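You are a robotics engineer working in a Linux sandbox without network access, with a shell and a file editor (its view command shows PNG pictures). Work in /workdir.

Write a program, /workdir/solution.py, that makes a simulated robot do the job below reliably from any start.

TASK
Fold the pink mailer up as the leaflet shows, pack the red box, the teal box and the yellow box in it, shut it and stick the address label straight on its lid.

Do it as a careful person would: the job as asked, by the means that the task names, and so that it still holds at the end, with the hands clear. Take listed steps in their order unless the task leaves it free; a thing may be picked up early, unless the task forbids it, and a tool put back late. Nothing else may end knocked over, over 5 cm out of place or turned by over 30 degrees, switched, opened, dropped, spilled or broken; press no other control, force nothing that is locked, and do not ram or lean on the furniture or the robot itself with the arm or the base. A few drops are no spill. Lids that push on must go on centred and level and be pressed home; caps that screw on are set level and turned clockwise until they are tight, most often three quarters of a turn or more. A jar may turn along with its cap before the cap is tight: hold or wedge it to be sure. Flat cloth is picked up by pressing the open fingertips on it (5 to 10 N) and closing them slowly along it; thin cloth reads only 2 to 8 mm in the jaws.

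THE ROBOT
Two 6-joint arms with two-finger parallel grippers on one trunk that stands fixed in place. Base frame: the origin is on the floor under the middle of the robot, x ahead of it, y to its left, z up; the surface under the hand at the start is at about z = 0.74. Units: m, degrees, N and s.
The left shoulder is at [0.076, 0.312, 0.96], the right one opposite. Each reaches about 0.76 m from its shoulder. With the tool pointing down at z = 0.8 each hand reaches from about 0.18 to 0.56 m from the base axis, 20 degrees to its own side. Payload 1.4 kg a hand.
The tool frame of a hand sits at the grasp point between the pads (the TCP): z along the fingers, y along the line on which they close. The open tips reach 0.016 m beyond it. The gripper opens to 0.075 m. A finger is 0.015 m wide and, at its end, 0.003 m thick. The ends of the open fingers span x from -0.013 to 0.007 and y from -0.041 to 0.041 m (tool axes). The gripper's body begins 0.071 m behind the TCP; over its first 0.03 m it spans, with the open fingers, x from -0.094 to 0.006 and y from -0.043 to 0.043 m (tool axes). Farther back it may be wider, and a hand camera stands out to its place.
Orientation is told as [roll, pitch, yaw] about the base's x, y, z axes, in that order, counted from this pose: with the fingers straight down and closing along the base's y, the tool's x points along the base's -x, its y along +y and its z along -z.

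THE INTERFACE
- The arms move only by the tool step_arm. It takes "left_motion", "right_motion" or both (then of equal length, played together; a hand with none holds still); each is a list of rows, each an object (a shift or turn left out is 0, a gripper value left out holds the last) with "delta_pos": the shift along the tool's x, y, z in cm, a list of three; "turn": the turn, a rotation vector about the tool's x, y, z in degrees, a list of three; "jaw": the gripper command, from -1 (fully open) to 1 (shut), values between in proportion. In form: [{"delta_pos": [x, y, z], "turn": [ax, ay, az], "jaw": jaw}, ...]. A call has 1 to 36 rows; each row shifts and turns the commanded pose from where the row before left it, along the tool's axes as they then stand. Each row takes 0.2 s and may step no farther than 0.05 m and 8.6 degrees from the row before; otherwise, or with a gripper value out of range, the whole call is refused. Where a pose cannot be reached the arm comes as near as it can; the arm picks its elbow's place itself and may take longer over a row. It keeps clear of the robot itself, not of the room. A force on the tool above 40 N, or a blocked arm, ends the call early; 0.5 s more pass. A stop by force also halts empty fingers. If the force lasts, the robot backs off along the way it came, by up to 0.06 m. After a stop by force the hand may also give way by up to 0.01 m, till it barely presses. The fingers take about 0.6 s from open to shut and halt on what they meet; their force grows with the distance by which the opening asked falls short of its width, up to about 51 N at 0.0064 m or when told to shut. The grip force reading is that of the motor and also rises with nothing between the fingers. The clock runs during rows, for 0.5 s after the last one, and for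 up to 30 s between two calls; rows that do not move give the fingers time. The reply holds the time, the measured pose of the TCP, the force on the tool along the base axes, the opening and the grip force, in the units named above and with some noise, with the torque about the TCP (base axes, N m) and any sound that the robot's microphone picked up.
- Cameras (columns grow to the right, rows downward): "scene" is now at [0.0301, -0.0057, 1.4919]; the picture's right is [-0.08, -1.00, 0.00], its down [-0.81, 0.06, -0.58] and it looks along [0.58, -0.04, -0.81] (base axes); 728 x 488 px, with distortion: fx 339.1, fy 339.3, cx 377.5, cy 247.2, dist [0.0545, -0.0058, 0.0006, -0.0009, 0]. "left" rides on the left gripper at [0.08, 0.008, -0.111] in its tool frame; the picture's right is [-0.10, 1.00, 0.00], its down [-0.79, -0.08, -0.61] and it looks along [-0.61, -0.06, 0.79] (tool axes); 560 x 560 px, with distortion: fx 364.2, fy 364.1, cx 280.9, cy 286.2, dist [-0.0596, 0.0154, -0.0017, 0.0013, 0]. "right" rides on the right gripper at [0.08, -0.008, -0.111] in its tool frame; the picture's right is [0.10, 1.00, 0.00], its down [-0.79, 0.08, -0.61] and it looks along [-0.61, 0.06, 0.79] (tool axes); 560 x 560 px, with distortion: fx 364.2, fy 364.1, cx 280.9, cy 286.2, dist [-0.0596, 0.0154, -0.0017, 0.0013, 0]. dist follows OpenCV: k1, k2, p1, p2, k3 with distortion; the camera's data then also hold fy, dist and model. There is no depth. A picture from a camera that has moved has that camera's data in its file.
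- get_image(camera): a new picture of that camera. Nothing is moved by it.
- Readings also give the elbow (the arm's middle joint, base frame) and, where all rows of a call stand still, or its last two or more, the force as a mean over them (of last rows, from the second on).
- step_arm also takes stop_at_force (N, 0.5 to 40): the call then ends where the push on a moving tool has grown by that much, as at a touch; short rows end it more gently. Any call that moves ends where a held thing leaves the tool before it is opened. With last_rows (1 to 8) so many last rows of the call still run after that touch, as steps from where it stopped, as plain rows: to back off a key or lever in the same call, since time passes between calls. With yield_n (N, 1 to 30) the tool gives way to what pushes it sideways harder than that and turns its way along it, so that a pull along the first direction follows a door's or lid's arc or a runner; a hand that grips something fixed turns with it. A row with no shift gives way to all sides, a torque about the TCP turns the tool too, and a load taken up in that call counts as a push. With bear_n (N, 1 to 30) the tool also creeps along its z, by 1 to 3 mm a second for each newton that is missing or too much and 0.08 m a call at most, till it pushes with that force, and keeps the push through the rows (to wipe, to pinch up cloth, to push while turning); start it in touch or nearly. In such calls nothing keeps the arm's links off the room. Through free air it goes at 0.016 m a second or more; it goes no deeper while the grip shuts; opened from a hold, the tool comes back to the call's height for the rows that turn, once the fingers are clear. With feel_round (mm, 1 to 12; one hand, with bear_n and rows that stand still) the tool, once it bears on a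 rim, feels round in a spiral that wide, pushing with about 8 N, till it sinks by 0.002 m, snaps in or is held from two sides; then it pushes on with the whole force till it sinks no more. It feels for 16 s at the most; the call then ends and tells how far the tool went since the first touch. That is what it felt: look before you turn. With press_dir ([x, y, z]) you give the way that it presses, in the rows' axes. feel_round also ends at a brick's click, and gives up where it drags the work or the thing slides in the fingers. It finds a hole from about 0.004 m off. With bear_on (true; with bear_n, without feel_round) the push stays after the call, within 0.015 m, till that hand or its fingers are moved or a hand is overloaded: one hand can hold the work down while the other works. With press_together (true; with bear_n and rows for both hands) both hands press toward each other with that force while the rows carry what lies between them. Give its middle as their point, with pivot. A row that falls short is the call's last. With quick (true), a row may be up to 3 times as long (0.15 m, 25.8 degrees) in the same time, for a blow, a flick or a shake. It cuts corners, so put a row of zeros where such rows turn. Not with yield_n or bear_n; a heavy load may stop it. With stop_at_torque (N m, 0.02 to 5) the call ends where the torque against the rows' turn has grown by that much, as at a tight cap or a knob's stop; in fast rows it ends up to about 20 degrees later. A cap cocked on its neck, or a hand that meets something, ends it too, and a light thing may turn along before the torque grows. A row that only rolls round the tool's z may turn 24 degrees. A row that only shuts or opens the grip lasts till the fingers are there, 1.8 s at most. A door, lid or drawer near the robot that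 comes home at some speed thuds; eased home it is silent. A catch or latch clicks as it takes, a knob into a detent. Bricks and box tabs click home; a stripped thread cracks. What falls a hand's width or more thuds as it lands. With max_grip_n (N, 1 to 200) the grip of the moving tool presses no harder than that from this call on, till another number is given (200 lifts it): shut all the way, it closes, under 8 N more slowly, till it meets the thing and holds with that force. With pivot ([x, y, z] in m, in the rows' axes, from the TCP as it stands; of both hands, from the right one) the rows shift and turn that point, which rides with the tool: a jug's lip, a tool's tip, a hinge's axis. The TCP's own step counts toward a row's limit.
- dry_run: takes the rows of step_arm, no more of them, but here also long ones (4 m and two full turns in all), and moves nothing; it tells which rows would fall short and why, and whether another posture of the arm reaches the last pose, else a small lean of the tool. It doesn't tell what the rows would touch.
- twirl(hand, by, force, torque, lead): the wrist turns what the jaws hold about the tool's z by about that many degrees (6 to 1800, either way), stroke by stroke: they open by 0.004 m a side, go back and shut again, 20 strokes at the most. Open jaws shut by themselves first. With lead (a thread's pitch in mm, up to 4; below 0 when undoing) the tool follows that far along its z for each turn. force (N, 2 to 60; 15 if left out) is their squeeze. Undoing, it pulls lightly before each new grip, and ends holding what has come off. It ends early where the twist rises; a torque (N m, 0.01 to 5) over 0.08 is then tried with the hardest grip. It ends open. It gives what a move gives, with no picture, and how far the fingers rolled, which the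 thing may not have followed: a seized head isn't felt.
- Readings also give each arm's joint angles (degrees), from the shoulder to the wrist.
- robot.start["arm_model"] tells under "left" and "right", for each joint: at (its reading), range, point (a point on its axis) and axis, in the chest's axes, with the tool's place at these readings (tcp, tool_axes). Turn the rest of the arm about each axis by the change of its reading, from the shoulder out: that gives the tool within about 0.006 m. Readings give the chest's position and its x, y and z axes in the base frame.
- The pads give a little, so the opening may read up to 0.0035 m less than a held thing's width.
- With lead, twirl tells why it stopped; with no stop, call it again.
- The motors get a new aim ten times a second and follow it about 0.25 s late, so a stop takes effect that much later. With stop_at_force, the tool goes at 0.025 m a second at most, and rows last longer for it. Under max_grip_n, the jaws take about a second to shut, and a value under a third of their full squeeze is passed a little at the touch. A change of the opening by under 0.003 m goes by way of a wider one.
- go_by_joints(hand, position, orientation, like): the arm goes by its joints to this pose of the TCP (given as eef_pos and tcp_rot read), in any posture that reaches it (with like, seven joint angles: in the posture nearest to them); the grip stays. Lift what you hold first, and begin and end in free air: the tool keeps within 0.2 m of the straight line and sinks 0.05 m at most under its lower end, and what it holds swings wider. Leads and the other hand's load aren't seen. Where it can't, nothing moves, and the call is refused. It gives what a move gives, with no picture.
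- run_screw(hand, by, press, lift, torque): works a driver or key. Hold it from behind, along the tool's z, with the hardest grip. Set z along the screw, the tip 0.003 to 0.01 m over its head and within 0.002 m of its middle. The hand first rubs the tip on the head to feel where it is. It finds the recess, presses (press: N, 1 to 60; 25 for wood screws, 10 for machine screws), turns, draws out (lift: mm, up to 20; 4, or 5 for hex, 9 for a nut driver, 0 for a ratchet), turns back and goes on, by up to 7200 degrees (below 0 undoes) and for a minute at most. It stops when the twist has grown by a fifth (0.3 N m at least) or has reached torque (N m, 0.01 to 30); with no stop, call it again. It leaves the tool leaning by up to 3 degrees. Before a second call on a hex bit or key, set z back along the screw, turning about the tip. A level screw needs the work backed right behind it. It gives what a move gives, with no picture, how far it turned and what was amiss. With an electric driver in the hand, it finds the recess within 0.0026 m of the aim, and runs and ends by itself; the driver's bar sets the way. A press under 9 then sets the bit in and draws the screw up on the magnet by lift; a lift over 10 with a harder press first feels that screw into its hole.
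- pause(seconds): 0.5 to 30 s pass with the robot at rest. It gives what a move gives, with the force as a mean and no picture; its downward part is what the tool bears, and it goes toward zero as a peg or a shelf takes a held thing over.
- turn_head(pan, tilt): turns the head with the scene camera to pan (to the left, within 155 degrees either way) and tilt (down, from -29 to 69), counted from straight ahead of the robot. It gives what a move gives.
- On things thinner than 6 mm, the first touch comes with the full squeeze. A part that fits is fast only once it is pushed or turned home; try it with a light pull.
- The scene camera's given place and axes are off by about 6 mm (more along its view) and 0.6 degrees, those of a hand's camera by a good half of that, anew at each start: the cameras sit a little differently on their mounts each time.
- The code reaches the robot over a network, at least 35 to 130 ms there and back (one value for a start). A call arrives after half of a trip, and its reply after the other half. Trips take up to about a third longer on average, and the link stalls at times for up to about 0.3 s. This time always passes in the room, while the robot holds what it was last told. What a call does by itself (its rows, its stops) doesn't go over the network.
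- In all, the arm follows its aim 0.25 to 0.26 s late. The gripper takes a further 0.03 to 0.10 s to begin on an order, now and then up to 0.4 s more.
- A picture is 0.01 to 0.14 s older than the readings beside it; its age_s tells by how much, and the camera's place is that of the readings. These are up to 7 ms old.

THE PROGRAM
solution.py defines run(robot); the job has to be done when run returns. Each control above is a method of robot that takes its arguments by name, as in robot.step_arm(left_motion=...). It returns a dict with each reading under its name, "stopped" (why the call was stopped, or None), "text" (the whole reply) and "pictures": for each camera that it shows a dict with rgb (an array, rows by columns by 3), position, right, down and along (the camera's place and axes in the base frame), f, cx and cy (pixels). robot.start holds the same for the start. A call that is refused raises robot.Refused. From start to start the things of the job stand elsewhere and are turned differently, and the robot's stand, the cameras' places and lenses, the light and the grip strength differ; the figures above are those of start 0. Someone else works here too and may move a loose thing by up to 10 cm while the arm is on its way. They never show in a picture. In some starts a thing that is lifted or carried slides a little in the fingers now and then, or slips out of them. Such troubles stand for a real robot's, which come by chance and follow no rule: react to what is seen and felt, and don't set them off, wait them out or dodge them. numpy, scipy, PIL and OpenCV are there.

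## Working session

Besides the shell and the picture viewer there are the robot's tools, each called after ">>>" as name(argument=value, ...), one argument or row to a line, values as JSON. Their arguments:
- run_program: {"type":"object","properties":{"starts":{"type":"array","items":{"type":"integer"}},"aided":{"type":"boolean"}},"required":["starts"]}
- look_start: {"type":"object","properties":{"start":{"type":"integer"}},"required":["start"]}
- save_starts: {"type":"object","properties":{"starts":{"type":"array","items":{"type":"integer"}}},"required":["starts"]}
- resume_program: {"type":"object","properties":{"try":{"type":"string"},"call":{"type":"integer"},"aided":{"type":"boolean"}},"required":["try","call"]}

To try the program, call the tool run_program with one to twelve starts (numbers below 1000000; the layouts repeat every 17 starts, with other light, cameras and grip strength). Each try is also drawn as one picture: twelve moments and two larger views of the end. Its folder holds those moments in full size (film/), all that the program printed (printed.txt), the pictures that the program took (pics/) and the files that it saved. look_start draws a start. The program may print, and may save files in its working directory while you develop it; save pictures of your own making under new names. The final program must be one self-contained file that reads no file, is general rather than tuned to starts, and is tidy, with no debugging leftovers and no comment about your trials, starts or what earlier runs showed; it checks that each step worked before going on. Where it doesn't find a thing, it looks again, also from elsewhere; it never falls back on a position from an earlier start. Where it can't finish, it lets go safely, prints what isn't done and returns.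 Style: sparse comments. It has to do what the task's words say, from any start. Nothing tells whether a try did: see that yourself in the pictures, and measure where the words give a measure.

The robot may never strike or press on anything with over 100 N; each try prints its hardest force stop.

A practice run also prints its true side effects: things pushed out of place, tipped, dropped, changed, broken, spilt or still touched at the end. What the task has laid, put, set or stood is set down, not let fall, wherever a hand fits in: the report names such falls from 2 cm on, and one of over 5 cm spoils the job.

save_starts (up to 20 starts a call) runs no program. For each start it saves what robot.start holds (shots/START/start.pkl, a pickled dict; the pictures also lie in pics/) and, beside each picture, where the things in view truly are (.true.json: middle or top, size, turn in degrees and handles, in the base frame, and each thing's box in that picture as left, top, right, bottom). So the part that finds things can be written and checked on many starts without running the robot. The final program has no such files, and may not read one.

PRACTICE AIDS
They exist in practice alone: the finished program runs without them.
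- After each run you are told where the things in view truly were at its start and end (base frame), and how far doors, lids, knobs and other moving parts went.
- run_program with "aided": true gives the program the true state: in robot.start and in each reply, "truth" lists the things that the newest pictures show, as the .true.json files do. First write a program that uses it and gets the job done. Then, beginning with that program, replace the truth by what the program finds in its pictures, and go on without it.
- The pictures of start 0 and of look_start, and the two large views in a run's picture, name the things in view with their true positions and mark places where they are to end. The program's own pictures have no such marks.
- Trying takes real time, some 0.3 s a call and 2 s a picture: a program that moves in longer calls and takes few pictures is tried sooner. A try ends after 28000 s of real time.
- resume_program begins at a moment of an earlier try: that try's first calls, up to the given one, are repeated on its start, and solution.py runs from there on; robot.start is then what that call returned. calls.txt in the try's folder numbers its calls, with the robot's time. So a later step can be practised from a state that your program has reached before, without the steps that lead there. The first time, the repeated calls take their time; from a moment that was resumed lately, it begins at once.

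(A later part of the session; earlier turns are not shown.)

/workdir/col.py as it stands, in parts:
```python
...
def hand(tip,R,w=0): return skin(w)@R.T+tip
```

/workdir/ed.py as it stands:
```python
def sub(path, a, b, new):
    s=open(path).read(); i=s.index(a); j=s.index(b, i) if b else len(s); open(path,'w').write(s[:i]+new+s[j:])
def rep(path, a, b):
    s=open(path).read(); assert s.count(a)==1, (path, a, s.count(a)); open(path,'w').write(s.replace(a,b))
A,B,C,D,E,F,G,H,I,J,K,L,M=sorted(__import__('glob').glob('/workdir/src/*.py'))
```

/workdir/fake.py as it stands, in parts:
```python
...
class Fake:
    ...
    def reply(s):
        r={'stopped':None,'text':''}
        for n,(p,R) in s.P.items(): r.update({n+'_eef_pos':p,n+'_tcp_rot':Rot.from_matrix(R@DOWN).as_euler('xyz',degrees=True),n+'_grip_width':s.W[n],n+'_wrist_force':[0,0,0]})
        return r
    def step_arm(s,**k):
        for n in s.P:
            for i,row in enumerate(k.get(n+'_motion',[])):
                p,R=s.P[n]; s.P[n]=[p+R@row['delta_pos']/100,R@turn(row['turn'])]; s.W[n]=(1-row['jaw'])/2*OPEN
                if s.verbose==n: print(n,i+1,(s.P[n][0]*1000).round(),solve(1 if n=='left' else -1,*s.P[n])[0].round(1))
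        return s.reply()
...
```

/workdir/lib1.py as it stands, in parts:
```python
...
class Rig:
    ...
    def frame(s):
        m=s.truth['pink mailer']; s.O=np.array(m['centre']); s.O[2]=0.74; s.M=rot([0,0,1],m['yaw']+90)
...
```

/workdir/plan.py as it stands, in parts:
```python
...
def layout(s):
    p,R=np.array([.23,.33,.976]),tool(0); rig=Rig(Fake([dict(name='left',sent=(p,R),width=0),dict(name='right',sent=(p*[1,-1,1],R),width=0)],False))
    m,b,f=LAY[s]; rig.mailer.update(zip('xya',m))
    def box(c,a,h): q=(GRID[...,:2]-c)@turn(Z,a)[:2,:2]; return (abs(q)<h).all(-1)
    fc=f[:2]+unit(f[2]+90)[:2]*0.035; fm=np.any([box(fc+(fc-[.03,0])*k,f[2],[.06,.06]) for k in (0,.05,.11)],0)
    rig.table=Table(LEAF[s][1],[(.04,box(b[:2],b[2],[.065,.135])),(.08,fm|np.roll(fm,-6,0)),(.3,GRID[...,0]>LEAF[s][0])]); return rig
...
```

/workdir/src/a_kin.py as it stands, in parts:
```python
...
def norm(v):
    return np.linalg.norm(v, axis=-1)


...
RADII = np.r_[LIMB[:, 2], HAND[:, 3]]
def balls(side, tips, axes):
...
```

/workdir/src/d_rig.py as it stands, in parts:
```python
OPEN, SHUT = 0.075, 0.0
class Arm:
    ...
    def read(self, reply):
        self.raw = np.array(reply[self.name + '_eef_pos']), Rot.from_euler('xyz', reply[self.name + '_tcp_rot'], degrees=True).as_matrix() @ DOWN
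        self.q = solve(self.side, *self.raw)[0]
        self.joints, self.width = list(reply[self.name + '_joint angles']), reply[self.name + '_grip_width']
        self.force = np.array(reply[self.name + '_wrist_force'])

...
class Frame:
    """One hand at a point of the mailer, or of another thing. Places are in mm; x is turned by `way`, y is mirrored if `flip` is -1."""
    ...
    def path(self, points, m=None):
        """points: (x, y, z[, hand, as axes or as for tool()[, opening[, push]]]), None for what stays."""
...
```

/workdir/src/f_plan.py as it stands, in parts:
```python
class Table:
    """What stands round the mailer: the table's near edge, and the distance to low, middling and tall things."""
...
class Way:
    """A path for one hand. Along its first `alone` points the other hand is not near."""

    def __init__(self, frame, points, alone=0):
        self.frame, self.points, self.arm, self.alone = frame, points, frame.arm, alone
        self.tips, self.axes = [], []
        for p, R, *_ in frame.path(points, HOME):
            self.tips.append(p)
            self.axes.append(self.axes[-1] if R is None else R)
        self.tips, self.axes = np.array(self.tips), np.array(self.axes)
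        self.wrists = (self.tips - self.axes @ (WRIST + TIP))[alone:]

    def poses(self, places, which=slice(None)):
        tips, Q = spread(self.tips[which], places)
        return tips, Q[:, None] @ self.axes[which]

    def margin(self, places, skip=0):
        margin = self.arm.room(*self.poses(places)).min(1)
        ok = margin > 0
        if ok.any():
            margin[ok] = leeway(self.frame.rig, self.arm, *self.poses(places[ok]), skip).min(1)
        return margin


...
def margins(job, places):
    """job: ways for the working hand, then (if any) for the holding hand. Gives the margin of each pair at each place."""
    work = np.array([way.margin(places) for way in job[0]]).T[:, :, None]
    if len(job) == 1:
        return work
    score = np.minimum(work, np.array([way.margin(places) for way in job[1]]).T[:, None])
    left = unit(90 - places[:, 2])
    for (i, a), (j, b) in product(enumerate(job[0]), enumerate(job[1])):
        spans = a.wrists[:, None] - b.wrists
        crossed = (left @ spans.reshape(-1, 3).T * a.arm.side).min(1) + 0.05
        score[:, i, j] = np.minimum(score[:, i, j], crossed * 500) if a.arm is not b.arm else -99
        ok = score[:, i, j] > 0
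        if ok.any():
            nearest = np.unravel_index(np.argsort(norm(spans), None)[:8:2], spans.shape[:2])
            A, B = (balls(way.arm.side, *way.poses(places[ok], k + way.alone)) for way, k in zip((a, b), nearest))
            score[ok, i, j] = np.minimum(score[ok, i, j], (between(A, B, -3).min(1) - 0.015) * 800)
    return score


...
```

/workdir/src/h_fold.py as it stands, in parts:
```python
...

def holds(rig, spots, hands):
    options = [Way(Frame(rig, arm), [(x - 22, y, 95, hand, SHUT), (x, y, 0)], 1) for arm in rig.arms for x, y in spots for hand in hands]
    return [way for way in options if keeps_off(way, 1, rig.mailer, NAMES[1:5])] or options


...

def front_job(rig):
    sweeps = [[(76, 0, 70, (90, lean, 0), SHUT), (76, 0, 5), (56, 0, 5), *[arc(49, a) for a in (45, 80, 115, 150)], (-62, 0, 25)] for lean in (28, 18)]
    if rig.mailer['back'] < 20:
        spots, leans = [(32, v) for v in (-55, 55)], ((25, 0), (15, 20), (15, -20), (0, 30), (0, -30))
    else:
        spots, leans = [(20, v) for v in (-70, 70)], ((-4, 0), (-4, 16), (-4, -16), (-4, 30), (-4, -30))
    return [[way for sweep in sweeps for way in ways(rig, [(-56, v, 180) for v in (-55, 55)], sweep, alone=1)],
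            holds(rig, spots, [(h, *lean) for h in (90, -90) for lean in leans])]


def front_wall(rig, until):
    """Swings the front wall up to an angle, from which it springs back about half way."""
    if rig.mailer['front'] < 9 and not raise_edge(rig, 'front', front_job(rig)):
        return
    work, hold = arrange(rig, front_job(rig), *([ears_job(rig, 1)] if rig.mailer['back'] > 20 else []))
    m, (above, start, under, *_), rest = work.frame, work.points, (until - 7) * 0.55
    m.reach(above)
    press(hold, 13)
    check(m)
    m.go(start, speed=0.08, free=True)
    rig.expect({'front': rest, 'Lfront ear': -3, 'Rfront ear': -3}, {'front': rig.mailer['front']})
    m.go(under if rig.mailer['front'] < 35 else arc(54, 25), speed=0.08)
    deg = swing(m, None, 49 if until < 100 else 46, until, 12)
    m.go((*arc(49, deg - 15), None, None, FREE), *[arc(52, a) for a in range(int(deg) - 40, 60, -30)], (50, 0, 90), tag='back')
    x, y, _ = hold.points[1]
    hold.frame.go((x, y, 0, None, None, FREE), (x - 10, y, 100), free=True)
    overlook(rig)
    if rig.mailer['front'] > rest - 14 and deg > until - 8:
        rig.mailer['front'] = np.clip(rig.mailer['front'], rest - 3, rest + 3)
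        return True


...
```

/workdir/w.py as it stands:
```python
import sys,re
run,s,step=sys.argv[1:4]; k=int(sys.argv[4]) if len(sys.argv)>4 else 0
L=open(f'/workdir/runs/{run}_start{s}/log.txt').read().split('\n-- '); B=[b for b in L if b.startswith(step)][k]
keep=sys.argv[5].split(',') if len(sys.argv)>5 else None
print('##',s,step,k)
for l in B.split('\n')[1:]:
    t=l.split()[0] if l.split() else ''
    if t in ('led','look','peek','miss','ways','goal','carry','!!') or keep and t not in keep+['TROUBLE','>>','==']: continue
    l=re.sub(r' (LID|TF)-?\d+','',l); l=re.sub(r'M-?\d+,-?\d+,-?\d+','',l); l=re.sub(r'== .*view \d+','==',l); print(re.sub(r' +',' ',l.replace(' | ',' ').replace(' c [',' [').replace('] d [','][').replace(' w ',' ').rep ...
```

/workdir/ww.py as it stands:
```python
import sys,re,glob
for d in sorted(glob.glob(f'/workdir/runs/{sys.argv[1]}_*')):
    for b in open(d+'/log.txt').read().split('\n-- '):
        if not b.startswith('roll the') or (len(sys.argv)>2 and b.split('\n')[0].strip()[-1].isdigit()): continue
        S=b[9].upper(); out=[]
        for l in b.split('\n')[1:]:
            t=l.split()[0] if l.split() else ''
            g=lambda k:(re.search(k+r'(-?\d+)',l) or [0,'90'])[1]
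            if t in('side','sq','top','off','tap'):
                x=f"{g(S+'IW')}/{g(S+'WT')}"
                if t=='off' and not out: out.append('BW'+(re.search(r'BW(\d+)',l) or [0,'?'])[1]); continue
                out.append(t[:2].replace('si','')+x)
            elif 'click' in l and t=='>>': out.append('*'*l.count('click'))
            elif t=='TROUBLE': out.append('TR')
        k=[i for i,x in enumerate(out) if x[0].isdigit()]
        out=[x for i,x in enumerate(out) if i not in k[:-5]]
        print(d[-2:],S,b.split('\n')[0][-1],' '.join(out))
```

```bash
cd /workdir && grep -n "would meet" runs/09[0-5]*/log.txt | cut -c1-200; cat > tmp/t8.py <<'E'
exec(open('/workdir/plan.py').read())
for s,place,i,j in ((3,(.422,-.158,-68),0,27),(5,(.408,-.167,-67),0,24),(2,(.41,-.002,-97),5,21)):
    rig=layout(s); rig.mailer.update(zip('xya',place),back=80,front=50)
    job=front_job(rig); a,b=job[0][i],job[1][j]; P=np.array([place],float)
    A,B=(balls(w.arm.side,*w.poses(P))[0] for w in (a,b))
    print(a.arm.name,a.frame.flip,a.frame.at,a.points[0],b.arm.name,b.points)
    for k in range(len(A)):
        g=norm(A[k][:,None]-B[1])-RADII[:,None]-RADII; g2=norm(A[k][:,None]-B[0])-RADII[:,None]-RADII
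        print(k,np.unravel_index(g.argmin(),g.shape),round(g.min()*1000),'above',round(g2.min()*1000))
    print(margins([[a],[b]],P))
    S=margins(job,P)[0]; print(S.round().astype(int)[S.max(1)>0][:,S.max(0)>0], np.flatnonzero(S.max(1)>0), np.flatnonzero(S.max(0)>0))
E
python3 tmp/t8.py | sed 's/np.int64//g'
```

```text
runs/090_start6/log.txt:6:   >> ["right hand out of reach, approached as far as the arm can: row 1 (row 1: the arm would meet the robot's body; short by 0.009 m and 3.0 degrees)"]
runs/090_start6/log.txt:9:   >> ["right hand out of reach, approached as far as the arm can: row 1 (row 1: the arm would meet the robot's body; short by 0.011 m and 1.0 degrees)"]
runs/090_start6/log.txt:11:   >> ["right hand out of reach, approached as far as the arm can: row 1 (row 1: the arm would meet the robot's body; short by 0.007 m and 0.0 degrees)"]
runs/090_start6/log.txt:14:   >> ["right hand out of reach, approached as far as the arm can: row 7 (row 7: the arm would meet the robot's body; short by 0.01 m and 0.0 degrees)"]
runs/090_start6/log.txt:16:   >> ["right hand out of reach, approached as far as the arm can: row 1 (row 1: the arm would meet the robot's body; short by 0.008 m and 0.0 degrees)"]
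runs/090_start6/log.txt:20:   >> ["right hand out of reach, approached as far as the arm can: row 9 (row 9: the arm would meet the robot's body; short by 0.006 m and 0.0 degrees)"]
runs/090_start6/log.txt:21:   >> ["right hand out of reach, approached as far as the arm can: row 1 (row 1: the arm would meet the robot's body; short by 0.007 m and 0.0 degrees)"]
runs/090_start6/log.txt:24:   >> ["right hand out of reach, approached as far as the arm can: row 9 (row 9: the arm would meet the robot's body; short by 0.01 m and 0.0 degrees)"]
runs/090_start6/log.txt:25:   >> ["right hand out of reach, approached as far as the arm can: row 1 (row 1: the arm would meet the robot's body; short by 0.007 m and 0.0 degrees)"]
runs/090_start6/log.txt:28:   >> ["right hand out of reach, approached as far as the arm can: row 13 (row 13: the arm would meet the robot's body; short by 0.004 m and 0.0 degrees)"]
runs/090_start6/log.txt:29:   >> ["right hand out of reach, approached as far as the arm can: row 1 (row 1: the arm would meet the robot's body; short by 0.007 m and 0.0 degrees)"]
runs/090_start6/log.txt:34:   >> ["right hand out of reach, approached as far as the arm can: row 8 (row 8: the arm would meet the robot's body; short by 0.004 m and 0.0 degrees)"]
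runs/090_start6/log.txt:36:   >> ["right hand out of reach, approached as far as the arm can: row 1 (row 1: the arm would meet the robot's body; short by 0.007 m and 0.0 degrees)"]
runs/090_start6/log.txt:38:   >> ["right hand out of reach, approached as far as the arm can: row 1 (row 1: the arm would meet the robot's body; short by 0.014 m and 4.0 degrees)"]
runs/090_start6/log.txt:39:   >> ["right hand out of reach, approached as far as the arm can: row 1 (row 1: the arm would meet the robot's body; short by 0.013 m and 1.0 degrees)"]
runs/092_start3/log.txt:146:   >> ['left hand out of reach, approached as far as the arm can: row 1 (row 1: the arm would meet the other arm; short by 0.015 m and 0.0 degrees)']
runs/092_start3/log.txt:148:   >> ['left hand out of reach, approached as far as the arm can: row 4 (row 4: the arm would meet the other arm; short by 0.015 m and 0.0 degrees)']
runs/092_start3/log.txt:149:   >> ['left hand out of reach, approached as far as the arm can: row 2 (row 2: the arm would meet the other arm; short by 0.019 m and 5.0 degrees)']
runs/092_start3/log.txt:163:   >> ['left hand out of reach, approached as far as the arm can: row 1 (row 1: the arm would meet the other arm; short by 0.009 m and 1.0 degrees)']
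runs/092_start3/log.txt:165:   >> ['left hand out of reach, approached as far as the arm can: row 1 (row 1: the arm would meet the other arm; short by 0.027 m and 3.0 degrees)']
runs/092_start3/log.txt:167:   >> ['left hand out of reach, approached as far as the arm can: row 4 (row 4: the arm would meet the other arm; short by 0.011 m and 0.0 degrees)']
runs/092_start3/log.txt:187:   >> ['left hand out of reach, approached as far as the arm can: row 2 (row 2: the arm would meet the other arm; short by 0.004 m and 0.0 degrees)']
runs/092_start3/log.txt:189:   >> ['left hand out of reach, approached as far as the arm can: row 1 (row 1: the arm would meet the other arm; short by 0.014 m and 0.0 degrees)']
runs/092_start3/log.txt:191:   >> ['left hand out of reach, approached as far as the arm can: row 4 (row 4: the arm would meet the other arm; short by 0.014 m and 0.0 degrees)']
runs/092_start3/log.txt:212:   >> ['left hand out of reach, approached as far as the arm can: row 1 (row 1: the arm would meet the other arm; short by 0.009 m and 1.0 degrees)']
runs/092_start3/log.txt:214:   >> ['left hand out of reach, approached as far as the arm can: row 1 (row 1: the arm would meet the other arm; short by 0.03 m and 3.0 degrees)']
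runs/092_start3/log.txt:216:   >> ['left hand out of reach, approached as far as the arm can: row 4 (row 4: the arm would meet the other arm; short by 0.012 m and 0.0 degrees)']
runs/095_start17/log.txt:168:   >> ['left hand out of reach, approached as far as the arm can: row 22 (row 22: the arm would meet the other arm; short by 0.008 m and 3.0 degrees)']
runs/095_start19/log.txt:147:   >> ['right hand out of reach, approached as far as the arm can: row 21 (row 21: the arm would meet the other arm; short by 0.011 m and 3.0 degrees)']
runs/095_start19/log.txt:177:   >> ['right hand out of reach, approached as far as the arm can: row 21 (row 21: the arm would meet the other arm; short by 0.01 m and 2.0 degrees)']
runs/095_start19/log.txt:208:   >> ['right hand out of reach, approached as far as the arm can: row 21 (row 21: the arm would meet the other arm; short by 0.021 m and 5.0 degrees)']
runs/095_start19/log.txt:213:   >> ['left hand out of reach, approached as far as the arm can: row 3 (row 3: the arm would meet the other arm; short by 0.029 m and 3.0 degrees)', 'the left upper arm l
runs/095_start20/log.txt:136:   >> ['left hand out of reach, approached as far as the arm can: row 1 (row 1: the arm would meet the other arm; short by 0.012 m and 0.0 degrees)']
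runs/095_start22/log.txt:111:   >> ['left hand out of reach, approached as far as the arm can: row 1 (row 1: the arm would meet the other arm; short by 0.009 m and 0.0 degrees)']
runs/095_start30/log.txt:46:   >> ["right hand out of reach, approached as far as the arm can: row 5 (row 5: the arm would meet the robot's body; short by 0.014 m and 0.0 degrees)"]
runs/095_start30/log.txt:54:   >> ["right hand out of reach, approached as far as the arm can: row 4 (row 4: the arm would meet the robot's body; short by 0.004 m and 0.0 degrees)"]Traceback (most recent call last):
  File "/workdir/tmp/t8.py", line 3, in <module>
    rig=layout(s); rig.mailer.update(zip('xya',place),back=80,front=50)
  File "<string>", line 6, in layout
  File "/workdir/src/d_rig.py", line 81, in __init__
    self.left, self.right = self.arms = Arm('left', robot.start), Arm('right', robot.start)
                                        ~~~^^^^^^^^^^^^^^^^^^^^^
  File "/workdir/src/d_rig.py", line 12, in __init__
    self.read(reply)
    ~~~~~~~~~^^^^^^^
  File "/workdir/src/d_rig.py", line 19, in read
    self.joints, self.width = list(reply[self.name + '_joint angles']), reply[self.name + '_grip_width']
                                   ~~~~~^^^^^^^^^^^^^^^^^^^^^^^^^^^^^
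KeyError: 'left_joint angles'
```

```bash
cd /workdir && python3 - <<'E'
from ed import *
rep('fake.py',"n+'_wrist_force':[0,0,0]}","n+'_wrist_force':[0,0,0],n+'_joint angles':[0]*7}")
rep('fake.py',"    def step_arm(s,**k):","    Refused=KeyboardInterrupt\n    def go_by_joints(s,**k): return s.reply()\n    def step_arm(s,**k):")
E
python3 tmp/t8.py | sed 's/np.int64//g'
```

```text
left 1 [-0.056 -0.055  0.   ] (76, 0, 70, (90, 28, 0), 0.0) right [(-2, 70, 95, (90, -4, 0), 0.0), (20, 70, 0)]
0 ((5), (0)) 112 above 113
1 ((14), (8)) 132 above 113
2 ((14), (8)) 115 above 96
3 ((14), (8)) 91 above 74
4 ((14), (8)) 68 above 53
5 ((14), (8)) 48 above 33
6 ((14), (8)) 40 above 23
7 ((11), (8)) 31 above 17
[[[8.7692]]]
[[9]
 [3]] [0 8] [27]
left 1 [-0.056 -0.055  0.   ] (76, 0, 70, (90, 28, 0), 0.0) right [(-2, -70, 95, (-90, -4, -16), 0.0), (20, -70, 0)]
0 ((12), (4)) 83 above 46
1 ((12), (15)) 75 above 57
2 ((12), (15)) 56 above 43
3 ((12), (6)) 48 above 14
4 ((12), (6)) 20 above -2
5 ((12), (6)) -4 above -12
6 ((12), (7)) -23 above -19
7 ((12), (7)) -31 above -31
[[[-61.5944]]]
[[-19 -48   8]
 [  1   1 -45]
 [-22 -60   3]] [0 5 8] [18 20 27]
left -1 [-0.056  0.055  0.   ] (76, 0, 70, (90, 28, 0), 0.0) right [(-2, -70, 95, (90, -4, -30), 0.0), (20, -70, 0)]
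0 ((8), (5)) 104 above 105
1 ((8), (5)) 118 above 97
2 ((8), (5)) 101 above 84
3 ((8), (5)) 72 above 72
4 ((8), (5)) 47 above 43
5 ((8), (5)) 27 above 19
6 ((8), (5)) 26 above 23
7 ((8), (12)) 15 above 15
[[[-0.1719]]]
[[ 3  4]
 [-2  1]] [ 5 13] [24 26]
```

```bash
cd /workdir && ls runs/095_start19 | grep -v '^v' ; sed -n 200,203p runs/095_start19/calls.txt | cut -c1-400; sed -n 140,150p runs/095_start19/log.txt | cut -c1-150; sed -n 200,216p runs/095_start19/log.txt | cut -c1-220;  sed -n 163,172p runs/095_start17/log.txt | cut -c1-150
```

```text
calls.txt
film
film.png
log.txt
pics
printed.txt
solution.py
state.pkl
200 334.8 s step_arm
201 335.8 s step_arm
202 337.4 s step_arm
203 339.6 s step_arm
led      l c [-28 -83 40] d [4 1 4] w 1.5 F [-1 -1 1] | M412,11,-100/1 BW83 LID-19 RBE-29
led      l c [-28 -82 40] d [4 2 4] w 1.5 F [0 0 2] | M412,12,-100/1 BW83 LID-19 RBE-29
led      l c [-28 -83 40] d [4 2 4] w 1.5 F [2 2 2] | M412,12,-100/1 BW83 LID-19 RBE-29
   look 55 s [-0.9 -14.1 2.9] LBE-13 LFE7 RBE-34 RFE2 B82 F0 F52 LID-19 252 0.89 | M409,-2,-97 
   ways 5 21 9.2
   miss left [-4.9 -4.6 -5.3] [-3 0.9 0]
!! room right -4 None
   >> ['right hand out of reach, approached as far as the arm can: row 21 (row 21: the arm would meet the other arm; short by 0.011 m and 3.0 degrees)
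   miss right [-127.2 68.4 65.9] [0.3 -3 -0.1]
   peek 56 r [-2.9 0.1 0] e [0.1 0 -1.7 0 0 0] 62 0.71 | M409,-2,-97
press    r c [20 -73 2] d [1 -1 -3] w 0 F [1 -2 14] | M410,-2,-97 BW82 FW51 LID-19 RBE-29
   peek 66 l [-1.4 -0.1 -0.2] e [0.1 0 0.6 -0.2 0 0] 95 0.86 | M409,-26,-112
clamp    l c [-57 -46 31] d [9 3 9] w 1.5 F [-1 0 3] | M409,-37,-113/1 BW86 LID-19 RBE-31 RFE-7
led      l c [-66 -49 37] d [3 -1 4] w 1.5 F [1 3 0] | M406,-22,-113 BW85 LID-19 RBE-31 RFE-7
led      l c [-67 -62 37] d [0 -1 3] w 1.5 F [0 2 1] | M411,-6,-101 BW85 LID-19 RBE-31 RFE-7
led      l c [-64 -62 37] d [-1 -1 3] w 1.5 F [0 -1 0] | M412,-6,-100 BW85 LID-19 RBE-31 RFE-7
led      l c [-63 -62 37] d [-1 -1 4] w 1.5 F [-1 -1 1] | M412,-7,-100/1 BW85 LID-19 RBE-31 RFE-7
   look 67 s [1.3 -11.8 2.3] LBE-14 LFE2 RBE-31 RFE-7 B82 F1 F53 LID-18 254 0.89 | M411,-20,-98 
   ways 5 21 8.11
   >> ['right hand out of reach, approached as far as the arm can: row 21 (row 21: the arm would meet the other arm; short by 0.021 m and 5.0 degrees)']
TROUBLE a pose was out of reach M411,-20,-98 FW52 RFE-6
!! room right -17 None
   >> ['right hand out of reach, approached as far as the arm can: row 10 (row 10: joint 4 at its end (1 is at the shoulder); short by 0.027 m and 5.0 degrees)', 'the right forearm leant on something, up to 30 N']
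!! route left 26 3 [1 18] 78 13.11 96.05 18.69 11.89
   >> ['left hand out of reach, approached as far as the arm can: row 3 (row 3: the arm would meet the other arm; short by 0.029 m and 3.0 degrees)', 'the left upper arm leant on something, up to 5 N']
   >> ['the left upper arm leant on something, up to 6 N']
   miss left [-2 5.5 6.2] [0.9 -0.9 0.8]
   look 68 s [0.1 -0.1 0] LBE-14 LFE2 RBE-31 RFE-7 B82 F1 F53 LID-18 253 0.89 | M411,-20,-98 
led      r c [-43 -101 39] d [6 5 4] w 1.6 F [1 0 1] | M424,-84,99 BW84 LID-14 RBE-30
   look 61 s [-4.6 15.6 1] LBE-33 LFE-5 RBE-73 RFE1 B84 F-2 F48 LID-15 172 0.7 | M421,-71,101 
   look 62 s [-5.2 15.9 0.6] LBE-30 LFE-1 RBE-31 RFE4 B81 F-0 F47 LID-11 192 0.75 | M421,-71,101 BW83 LBE-33 LID-14
   ways 2 2 11.29
!! route left 19 2 [0 18] -4.41 -4.41 74.05 44.54 29.41
   >> ['left hand out of reach, approached as far as the arm can: row 22 (row 22: the arm would meet the other arm; short by 0.008 m and 3.0 degrees)'
   miss left [5.4 7.4 63.9] [-1.2 2.9 -0.2]
   peek 63 l [6.7 -9.7 -3.3] e [-0.3 0.4 -0.1 -0.1 0.3 0] 120 0.91 | M430,-78,97
   miss left [-1.3 -2.7 -8.5] [-0.7 1.2 2.3]
press    l c [13 64 0] d [-1 1 0] w 0 F [-2 0 16] | M431,-78,97 BW85 FW49 LBE-33 LID-14
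```

```bash
cd /workdir && cat > tmp/t9.py <<'E'
exec(open('/workdir/plan.py').read())
rig=layout(5); rig.mailer.update(back=82,front=50,lid=-18); rig.table=Table(0.2,[])
def amap(job,berth=0):
    P=PLACES[BENCH]; S=margins(job,P)
    sc=S.max((1,2)); print(' | '.join(f"{a}: {sc[k].max():.0f}@{P[k][sc[k].argmax()][0]*1000:.0f},{P[k][sc[k].argmax()][1]*1000:.0f} n{(sc[k]>7).sum()} {np.unravel_index(S[k][sc[k].argmax()].argmax(),S.shape[1:])}".replace('np.int64','').replace('(','').replace(')','') for a in range(-120,130,10) for k in [P[:,2]==a] if k.any() and sc[k].max()>0))
job=front_job(rig); amap(job)
_b=between
between=lambda A,B,c=None:_b(A,B,c)-0.018
print(); amap(job)
for i,w in enumerate(job[0]): print(i,w.arm.name[0],w.frame.at[1],w.frame.flip,w.points[0][3][1],end='; ')
print()
for i,w in enumerate(job[1]): print(i,w.arm.name[0],w.points[1][1],w.points[0][3],end='; ')
E
python3 tmp/t9.py; for s in 17 18 19 20 21 22 23 24 27 29 30 32; do awk '/^-- crease the front wall/{p=1} /^-- fold the left ears/{p=0} p' runs/095_start$s/log.txt | grep '^press\|ways' | sed 's/c \[.*| //' | cut -c1-32 | tr '\n' ' '; echo; done
```

```text
-120: 5@305,-80 n0 1, 30 | -110: 8@365,100 n4 5, 22 | -100: 15@395,100 n30 5, 24 | -90: 7@380,120 n0 5, 24 | -80: 13@380,-260 n11 0, 27 | -70: 13@410,-200 n33 0, 27 | -60: 11@380,-200 n87 5, 20 | -50: 11@365,-80 n139 5, 20 | -40: 13@395,-260 n129 5, 26 | -30: 11@470,-200 n99 5, 20 | -20: 11@410,20 n49 5, 20 | -10: 11@425,80 n18 5, 20 | 0: 8@440,-140 n1 2, 15 | 10: 11@455,-120 n21 2, 15 | 20: 11@410,0 n59 2, 15 | 30: 11@395,-120 n92 2, 15 | 40: 11@380,-160 n107 2, 15 | 50: 11@365,0 n103 2, 15 | 60: 11@425,60 n58 2, 15 | 70: 11@440,120 n15 2, 15 | 80: 4@365,120 n0 7, 4 | 90: 8@380,-160 n2 2, 10 | 100: 15@395,-120 n30 2, 10 | 110: 8@365,-100 n4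 2, 9 | 120: 5@305,80 n0 6, 8

-110: 1@395,20 n0 5, 24 | -100: 4@410,120 n0 5, 26 | -90: 4@425,120 n0 5, 26 | -80: 1@365,-260 n0 0, 28 | -50: 3@365,-260 n0 5, 26 | -40: 4@380,-280 n0 5, 26 | -30: 4@440,-180 n0 5, 26 | -20: 4@470,-120 n0 5, 26 | -10: 1@470,-180 n0 2, 12 | 10: 0@470,20 n0 2, 12 | 20: 4@470,120 n0 2, 12 | 90: 4@425,-160 n0 2, 12 | 100: 4@410,-120 n0 2, 12 | 110: 1@380,-60 n0 2, 10
0 l -0.055 1 28; 1 l -0.055 -1 28; 2 r -0.055 1 28; 3 r -0.055 -1 28; 4 l 0.055 1 28; 5 l 0.055 -1 28; 6 r 0.055 1 28; 7 r 0.055 -1 28; 8 l -0.055 1 18; 9 l -0.055 -1 18; 10 r -0.055 1 18; 11 r -0.055 -1 18; 12 l 0.055 1 18; 13 l 0.055 -1 18; 14 r 0.055 1 18; 15 r 0.055 -1 18; 
0 l -70 (90, -4, 0); 1 l -70 (90, -4, 16); 2 l -70 (90, -4, -16); 3 l -70 (90, -4, -30); 4 l -70 (-90, -4, 0); 5 l -70 (-90, -4, 16); 6 l -70 (-90, -4, -16); 7 l -70 (-90, -4, 30); 8 l -70 (-90, -4, -30); 9 l 70 (90, -4, 0); 10 l 70 (90, -4, 16); 11 l 70 (90, -4, -16); 12 l 70 (90, -4, 30); 13 l 70 (90, -4, -30); 14 l 70 (-90, -4, 0); 15 l 70 (-90, -4, 16); 16 l 70 (-90, -4, -16); 17 l 70 (-90, -4, 30); 18 r -70 (90, -4, 0); 19 r -70 (90, -4, 16); 20 r -70 (90, -4, -16); 21 r -70 (90, -4, -30); 22 r -70 (-90, -4, 0); 23 r -70 (-90, -4, 16); 24 r -70 (-90, -4, -16); 25 r -70 (-90, -4, 30); 26 r -70 (-90, -4, -30); 27 r 70 (90, -4, 0); 28 r 70 (90, -4, 16); 29 r 70 (90, -4, -16); 30 r 70 (90, -4, 30); 31 r 70 (90, -4, -30); 32 r 70 (-90, -4, 0); 33 r 70 (-90, -4, 16); 34 r 70 (-90, -4, -16); 35 r 70 (-90, -4, 30);    ways 2 2 11.29 press    l M431,-78,97 BW85 FW49 
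   ways 2 14 10.6 press    l M490,-111,11 BW84 FW4 
   ways 5 21 9.2 press    r M410,-2,-97 BW82 FW51    ways 5 21 9.58 press    r M410,-2,-98 BW82 FW51    ways 5 21 8.11    ways 5 21 9.71 press    r M412,0,-98 BW82 FW52  
   ways 0 27 12.96 press    r M422,-158,-68 BW76 FW 
   ways 2 2 11.6 press    l M414,-39,99 BW84 FW50 
   ways 0 24 11.65 press    r M408,-167,-67 BW82 FW 
   ways 0 21 12.96 press    r M418,-170,-68 BW81 FW 
   ways 0 27 12.96 press    r M411,-158,-68 BW75 FW 
   ways 2 12 11.11 press    l M401,3,38 BW79 FW51 L 
   ways 0 27 12.96 press    r M415,-153,-69 BW76 FW 
   ways 0 21 12.96 press    r M413,-168,-68 BW81 FW 
   ways 0 27 12.58 press    r M416,-108,-68 BW79 FW 
```

```bash
cd /workdir && cat > tmp/e8.py <<'E'
import sys; sys.path.insert(0,'/workdir')
from ed import *
sub(H,"def front_job(rig):","def front_wall(",'''def front_job(rig):
    sweep = [(76, 0, 5), (56, 0, 5), *[arc(49, a) for a in (45, 80, 115, 150)], (-62, 0, 25)]
    work = [Way(Frame(rig, arm, -56, 58 * end, 180, flip), [(76, 0, 70, (90, lean, -aside * end * flip), SHUT), *sweep], 1)
            for lean, aside in ((28, 0), (26, 13), (18, 6)) for end in (1, -1) for arm in rig.arms for flip in (1, -1)]
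    if rig.mailer['back'] < 20:
        spots, leans = [(32, v) for v in (-55, 55)], ((25, 0), (15, 20), (15, -20), (0, 30), (0, -30))
    else:
        spots, leans = [(20, v) for v in (-70, 70)], ((-4, 0), (-4, 14), (-4, -14), (-4, 28), (-4, -28))
    return [work, holds(rig, spots, [(h, *lean) for h in (90, -90) for lean in leans], 0.015)]


''')
rep(H,"def holds(rig, spots, hands):\n    options = [Way(Frame(rig, arm), [(x - 22, y, 95, hand, SHUT), (x, y, 0)], 1) for","def holds(rig, spots, hands, berth=0):\n    options = [Way(Frame(rig, arm), [(x - 22, y, 95, hand, SHUT), (x, y, 0)], 1, berth) for")
rep(F,'''Along its first `alone` points the other hand is not near."""

    def __init__(self, frame, points, alone=0):
        self.frame, self.points, self.arm, self.alone = frame, points, frame.arm, alone''','''Along its first `alone` points the other hand is not near; `berth` is extra room to that hand."""

    def __init__(self, frame, points, alone=0, berth=0):
        self.frame, self.points, self.arm, self.alone, self.berth = frame, points, frame.arm, alone, berth''')
rep(F,"(between(A, B, -3).min(1) - 0.015) * 800","(between(A, B, -3).min(1) - 0.015 - b.berth) * 800")
E
python3 tmp/e8.py; sed -i 's/^between=.*//; s/^print(); amap(job)/rig.mailer.update(back=0,front=15,lid=0); print(); amap(front_job(rig))/' tmp/t9.py; python3 tmp/t9.py
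```

```text
-110: 3@380,80 n0 1, 24 | -100: 8@365,60 n1 9, 22 | -90: 5@410,120 n0 1, 26 | -80: 8@395,-260 n13 12, 27 | -70: 8@425,-220 n4 12, 27 | -60: 8@395,-180 n44 9, 21 | -50: 11@350,-260 n126 9, 20 | -40: 14@380,-260 n172 9, 26 | -30: 11@425,-140 n136 9, 20 | -20: 11@395,40 n76 9, 20 | -10: 11@440,100 n30 9, 20 | 0: 11@455,-120 n22 14, 15 | 10: 11@440,-140 n56 14, 15 | 20: 11@410,0 n116 14, 15 | 30: 11@380,40 n152 14, 15 | 40: 11@380,120 n161 14, 15 | 50: 8@365,80 n96 14, 17 | 60: 8@395,80 n35 14, 17 | 70: 6@410,100 n0 14, 17 | 80: 4@395,120 n0 11, 4 | 90: 5@410,-180 n0 6, 12 | 100: 8@365,-60 n1 14, 9 | 110: 3@380,-100 n0 6, 10

-120: 17@350,-240 n202 13, 30 | -110: 17@365,-180 n173 13, 30 | -100: 17@380,-220 n117 13, 30 | -90: 17@395,-200 n131 13, 30 | -80: 17@425,-160 n156 13, 30 | -70: 17@380,-80 n198 9, 22 | -60: 17@425,100 n220 9, 22 | -50: 17@350,-240 n205 9, 22 | -40: 17@365,-200 n173 9, 22 | -30: 17@395,-60 n140 9, 22 | -20: 17@410,0 n82 9, 22 | -10: 13@440,40 n30 9, 22 | 0: 8@440,-120 n15 14, 18 | 10: 13@440,-40 n48 14, 16 | 20: 17@410,-20 n111 14, 16 | 30: 17@395,-20 n149 14, 16 | 40: 17@365,-220 n172 14, 16 | 50: 17@350,-20 n209 14, 16 | 60: 17@350,-200 n218 14, 16 | 70: 17@380,-220 n192 14, 16 | 80: 17@425,100 n164 10, 5 | 90: 17@395,-60 n130 10, 5 | 100: 17@380,20 n119 10, 5 | 110: 17@365,-180 n174 10, 5 | 120: 17@350,-180 n213 10, 5
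0 l 0.058 1 28; 1 l 0.058 -1 28; 2 r 0.058 1 28; 3 r 0.058 -1 28; 4 l -0.058 1 28; 5 l -0.058 -1 28; 6 r -0.058 1 28; 7 r -0.058 -1 28; 8 l 0.058 1 26; 9 l 0.058 -1 26; 10 r 0.058 1 26; 11 r 0.058 -1 26; 12 l -0.058 1 26; 13 l -0.058 -1 26; 14 r -0.058 1 26; 15 r -0.058 -1 26; 16 l 0.058 1 18; 17 l 0.058 -1 18; 18 r 0.058 1 18; 19 r 0.058 -1 18; 20 l -0.058 1 18; 21 l -0.058 -1 18; 22 r -0.058 1 18; 23 r -0.058 -1 18; 
0 l -70 (90, -4, 0); 1 l -70 (90, -4, 14); 2 l -70 (90, -4, -14); 3 l -70 (90, -4, -28); 4 l -70 (-90, -4, 0); 5 l -70 (-90, -4, 14); 6 l -70 (-90, -4, -14); 7 l -70 (-90, -4, 28); 8 l -70 (-90, -4, -28); 9 l 70 (90, -4, 0); 10 l 70 (90, -4, 14); 11 l 70 (90, -4, -14); 12 l 70 (90, -4, 28); 13 l 70 (90, -4, -28); 14 l 70 (-90, -4, 0); 15 l 70 (-90, -4, 14); 16 l 70 (-90, -4, -14); 17 l 70 (-90, -4, 28); 18 r -70 (90, -4, 0); 19 r -70 (90, -4, 14); 20 r -70 (90, -4, -14); 21 r -70 (90, -4, -28); 22 r -70 (-90, -4, 0); 23 r -70 (-90, -4, 14); 24 r -70 (-90, -4, -14); 25 r -70 (-90, -4, 28); 26 r -70 (-90, -4, -28); 27 r 70 (90, -4, 0); 28 r 70 (90, -4, 14); 29 r 70 (90, -4, -14); 30 r 70 (90, -4, 28); 31 r 70 (90, -4, -28); 32 r 70 (-90, -4, 0); 33 r 70 (-90, -4, 14); 34 r 70 (-90, -4, -14); 35 r 70 (-90, -4, 28); 
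```

```bash
cd /workdir && python3 ww.py 095 | cut -c1-260
```

```text
17 R   BW? 12/46 10/83 16/102 41/103 60/102 sq79/90 sq93/87 sq93/90 sq90/90 ** sq90/90 of90/90
17 L   BW? 13/28 11/66 11/102 31/104 59/103 sq70/96 sq105/73 sq108/72 sq108/73 ** sq90/90 of90/90
18 R   BW? 13/46 11/77 20/94 38/102 60/102 sq79/90 sq90/90 ** sq90/90 of90/90
18 L   11/44 10/75 12/101 31/103 57/102 sq79/90 sq104/74 sq112/69 sq111/69 sq99/82 of95/84 to95/84 to95/84 to95/84 to95/84
18 L 1 95/84 95/84 95/84 95/84 95/84 sq95/84 sq95/85 sq96/85 sq96/85 sq95/85 of95/85 to95/85 to94/85 to94/85 to94/85
19 R   BW? 13/46 26/67 42/77 62/86 79/90 sq90/82 sq105/74 sq106/74 sq106/75 sq104/76 of102/77 to93/86 ** to90/90
19 L   BW? 12/49 10/72 11/100 33/104 54/103 sq79/90 sq94/85 sq95/86 ** sq90/90 of90/90
20 R   BW? 12/48 21/72 46/74 77/72 96/70 sq105/70 sq108/70 sq110/71 sq109/71 sq108/72 of63/39
20 R 1 TR
20 R 2 BW83 69/27 78/32 98/13 116/-4 121/-9 sq126/-12 sq129/-14 sq131/-14 sq130/41 sq130/43 of76/14
20 R 3 TR TR
21 R   BW? 12/46 12/72 12/100 33/102 58/102 sq82/87 sq105/73 sq108/72 ** sq90/90 of90/90
21 L   11/48 10/77 10/102 33/103 58/102 sq84/84 ** sq90/90 sq90/90 of90/90
22 R   BW? 14/39 13/69 28/83 47/90 71/90 sq86/83 sq105/73 sq108/72 ** sq90/90 of90/87
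22 L   BW? 2/109 5/108 12/102 13/102 14/101 sq13/102 sq13/102 sq13/103 sq13/103 TR
22 L 1 4/68 4/71 4/86 6/94 9/90 sq4/93 sq3/93 sq90/90 sq90/93 sq-3/94 of4/59
22 L 2 4/60 6/82 12/95 24/101 53/102 sq65/100 sq78/90 sq83/85 sq83/86 sq83/86 of46/60
22 L 3 46/59 46/59 54/61 71/63 70/90 sq80/90 sq102/74 sq104/76 sq104/77 ** sq90/90 of90/90
23 R   BW? 13/51 12/78 29/90 46/100 64/100 sq90/82 sq104/74 sq109/71 sq96/84 ** sq90/90 of90/90
23 L   11/47 10/80 13/101 35/103 57/103 sq86/84 sq104/74 sq108/72 sq108/72 sq96/84 ** of90/90
24 R   BW? 12/50 20/70 52/66 78/66 99/64 sq111/62 sq116/63 sq117/63 sq117/63 sq116/64 of68/35
24 R 1 TR
24 R 2 BW? 10/102 8/106 7/107 7/108 5/114 -12/144 sq27/131 sq28/132 sq37/126 sq37/126 sq38/125 of8/90
24 R 3 BW? 9/107 8/108 8/108 8/114 21/126 sq28/132 sq29/132 sq42/121 sq42/122 sq42/122 of90/90 TR
27 R   BW? 11/52 15/73 26/86 50/90 67/93 sq102/77 sq98/81 sq99/82 sq98/82 ** sq90/90 of90/87
27 L   11/51 10/85 16/98 41/99 63/99 sq90/79 sq105/74 sq104/77 sq103/77 ** sq90/90 TR
27 L 1 90/90 90/90 90/90 90/90 90/90 sq90/90 sq90/90 sq90/90 sq90/90 sq90/90 of90/90 to90/90 to90/90 to90/90 to90/90
29 R   BW? 14/46 14/74 41/78 67/80 86/80 sq90/80 sq106/73 sq105/75 sq105/76 sq94/86 of98/82 to94/85 ** to90/90
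29 L   BW? 12/41 11/71 11/98 26/101 55/100 sq68/98 sq79/90 sq82/86 sq83/86 sq83/86 of46/55
29 L 1 46/55 46/56 54/68 64/80 72/90 sq90/82 sq98/82 sq98/82 sq98/82 sq95/85 ** of90/90
30 R   BW? 13/47 12/76 24/90 37/102 58/103 sq78/90 sq99/76 sq110/70 ** sq90/90 of90/90
30 L   12/44 11/74 11/97 25/103 55/103 sq96/77 sq104/74 sq108/72 sq108/72 sq101/80 of96/84 ** to85/96
32 R   BW? 13/44 15/74 40/76 65/80 90/79 sq94/79 sq106/73 sq107/74 sq106/74 sq104/76 of103/76 to98/82 to94/85 to93/86 to90/87
32 R 1 ** TR
32 R 2 TR
32 R 3 TR TR
```

```bash
cd /workdir && python3 w.py 095 18 'roll the left' 0 sq,top,off | cut -c1-100; python3 w.py 095 29 'roll the left' 0 sq,side| cut -c1-110; python3 w.py 095 22 'roll the left' 0 | cut -c1-110;  python3 w.py 095 32 'roll the right' 0 sq,top | cut -c1-100; python3 w.py 095 32 'roll the right' 1 | cut -c1-100; python3 w.py 095 27 'roll the left' 0 sq | cut -c1-130
```

```text
## 18 roll the left 0
sq l [-20 87 13][6 -4 10] 14.6 [1 -1 5] LIW79
 >> ['stopped in row 3 (left hand): the held thing left the tool; the commanded pose is now the meas
sq l [-14 86 24][0 0 0] 7.8 [0 -1 0] LIW104 LWT74
sq l [-20 87 13][6 -3 10] 5.5 [3 0 3] /1 LIW112 LWT69
sq l [-20 87 5][6 -3 15] 6 [0 0 13] LIW111 LWT69
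sq l [-20 87 5][5 -4 12] 6.2 [-1 0 18] LIW99 LWT82
off l [-19 70 124][0 2 -4] 45.8 [-1 -1 -1] LIW95 LWT84
top r [1 89 64][-10 -17 -36] 0 [1 1 0] BW86 LIW95 LWT84
top r [1 89 64][-19 -30 -63] 0 [-2 -2 1] BW86 LIW95 LWT84
top r [-27 89 64][-12 -19 -44] 0 [0 -1 0] BW86 LIW95 LWT84
top r [23 89 64][-14 -22 -44] 0 [-2 -2 1] /7 BW86 LIW95 LWT84
== 
## 29 roll the left 0
side l [-27 198 77][0 -3 1] 0 [0 0 1] /25 BW91 LFE93 LOW4
side l [-26 185 105][-2 0 -3] 0 [-1 1 -1] /25 BW91 LFE93 LIW3 LOW10 LWT3
side l [-25 164 128][-1 2 -2] 0 [-2 1 -1] /25 BW91 LFE93 LIW8 LOW16 LWT9
side l [-24 120 151][-1 -1 0] 0 [-3 2 0] /25 LBE87 LFE93 LIW10 LOW38 LWT11
side l [-22 116 121][1 3 0] 30.2 [1 0 1] /20 LFE93 LIW4 LOW63 LWT5
side l [-20 102 90][1 2 0] 50.2 [0 0 1] /12 LFE93 LIW4 LWT4
side l [-20 76 69][5 5 0] 47.8 [1 2 2] /1 LFE93 LIW12 LWT41
side l [-21 72 57][5 2 2] 45.6 [-2 2 1] /1 LFE93 LIW11 LWT71
side l [-21 75 45][5 -1 4] 38.9 [-1 0 1] /1 LFE93 LIW11 LWT98
side l [-22 79 33][6 -3 11] 29.4 [-1 2 3] LIW26 LWT101
side l [-23 85 20][6 -5 7] 22.4 [-3 1 2] LIW55 LWT100
sq l [-23 90 16][8 -5 12] 14.9 [2 -1 3] LIW68 LWT98
sq l [-23 90 16][7 -6 12] 12.7 [0 1 2] LIW79
sq l [-23 90 16][7 -6 12] 12.2 [0 1 3] LIW82 LWT86
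sq l [-23 90 8][7 -6 18] 12.4 [1 0 15] LIW83 LWT86
sq l [-23 90 8][6 -5 15] 12.2 [-1 0 21] LIW83 LWT86
== 
## 22 roll the left 0
clamp r [-58 -45 32][0 0 1] 1.3 [0 -1 0] /1 BW84 LBE75 RWT87
clamp r [-58 -55 32][-1 0 0] 1.3 [-1 0 0] BW84 RWT87
clamp l [27 96 35][-2 1 -1] 2.3 [-2 -1 1] /1 LBE83 RWT87
upright l [23 90 32][-4 8 2] 1.5 [3 -2 4] /3 LBE81 RWT87
off l [-21 101 85][0 0 3] 39.5 [1 -1 0] /2 LBE76 RWT87
rolled r [-66 -68 41][0 -1 1] 1.3 [0 0 0] /23 BW91 RWT87
side l [-29 202 80][-8 -2 -7] 0 [-1 1 1] /23 BW91 RWT87
side l [-28 188 108][-12 0 -10] 0 [0 0 -1] /23 BW91 LBE76 LIW4 LOW3 LWT4 RWT87
side l [-27 167 131][-13 4 -9] 0 [0 2 -1] /23 BW90 LBE76 LIW12 LOW8 LWT12 RWT87
side l [-26 124 154][-11 2 -13] 0 [-3 1 0] /22 BW89 LBE77 LIW16 LOW15 LWT43 RWT87
side l [-24 120 124][-8 3 -14] 29.8 [0 1 0] /16 LBE78 LIW15 LOW24 LWT66 RWT87
side l [-22 106 93][-8 2 -15] 50.5 [1 0 2] /9 LBE81 LIW14 LOW40 LWT79 RWT87
side l [-21 80 72][-4 11 -6] 48.3 [-3 6 9] /2 LBE87 LIW2 LOW51 LWT109 RWT87
side l [-22 76 59][-3 15 -2] 45.8 [-3 5 5] /2 LBE93 LIW5 LOW47 LWT108 RWT87
side l [-23 78 47][-2 11 13] 38.6 [-5 4 8] /2 LBE100 LFE103 LIW12 LOW47 LWT102 RWT87
side l [-24 83 35][-1 4 27] 29.3 [-5 4 11] /2 LBE102 LFE107 LIW13 LOW48 LWT102 RWT87
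side l [-24 88 23][0 -4 40] 22 [-4 2 15] /2 LBE103 LFE109 LIW14 LOW48 LWT101 RWT87
sq l [-24 93 19][4 -8 44] 13.1 [-2 1 13] /2 LBE102 LFE109 LIW13 LOW47 LWT102 RWT87
sq l [-24 93 19][4 -9 44] 8 [-3 1 11] /2 LBE100 LFE105 LIW13 LOW46 LWT102 RWT87
sq l [-24 93 19][5 -10 43] 0 [-2 0 11] /2 LIW13 LOW43 LWT103 RWT87
sq l [-24 93 11][5 -10 49] 0 [-4 1 24] /2 LIW13 LOW43 LWT103 RWT87
 >> ['stopped in row 1 (left hand): the arm was blocked; the commanded pose is now the measured one']
TROUBLE stopped in row 1 (left hand): the arm was blocked; the commanded pose is now the measured one /2 LBE93
== RWT87 
## 32 roll the right 0
sq r [-26 -93 14][5 7 5] 12.6 [0 0 1] /2 LOW5 RIW94 RWT79
sq r [-26 -93 14][4 5 3] 7.4 [0 0 1] /2 LOW5 RIW106 RWT73
sq r [-26 -93 14][4 5 3] 5.6 [-2 0 3] /2 LOW5 RIW107 RWT74
sq r [-26 -93 6][4 5 9] 5.9 [-4 -1 17] /2 LOW5 RIW106 RWT74
sq r [-26 -93 6][3 6 7] 5.9 [-2 0 20] /2 LOW5 RIW104 RWT76
top r [0 -87 63][-4 0 -2] 0 [0 0 10] BW83 FW84 RIW98 RWT82
top r [0 -87 63][-4 4 -4] 0 [-2 -1 15] BW84 FW84 RIW94 RWT85
top r [-28 -87 63][-7 1 -3] 0 [1 1 16] BW84 FW84 RIW93 RWT86
top r [22 -87 63][-5 3 -4] 0 [0 0 18] BW84 FW84 RWT87
== RIW93 RWT87 
## 32 roll the right 1
clamp l [-62 45 29][0 -3 3] 1.1 [-1 2 0] /1 BW84 LOW3 RIW93 RWT86
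 >> ['heard: click, click']
clamp r [22 -92 35][1 -2 0] 8.1 [-2 3 3] /2 LOW3
TROUBLE the fingers missed the card /2 LOW3
== 
## 27 roll the left 0
 >> ['stopped in row 3 (left hand): the held thing left the tool; the commanded pose is now the measured one']
sq l [-18 85 19][0 0 0] 16 [1 -1 0] /1 LWT79 RWT87
 >> ['stopped in row 3 (left hand): the held thing left the tool; the commanded pose is now the measured one']
sq l [-18 87 19][0 0 0] 7.7 [-1 0 1] /1 LIW105 LWT74 RWT87
sq l [-21 89 13][4 -1 5] 5.6 [3 -1 3] /1 LIW104 LWT77 RWT87
sq l [-21 89 5][3 -1 11] 5.9 [-1 -1 13] /1 LIW103 LWT77 RWT87
 >> ['heard: click, click']
sq l [-21 89 5][2 -1 9] 6.1 [-3 0 19] /1 RWT87
 >> ['stopped in row 2 (left hand): the force on the tool passed its limit at 40 N (the readings are from after the stop
TROUBLE stopped in row 2 (left hand): the force on the tool passed its limit at 40 N (the readings are from after the st
== RWT87 
```

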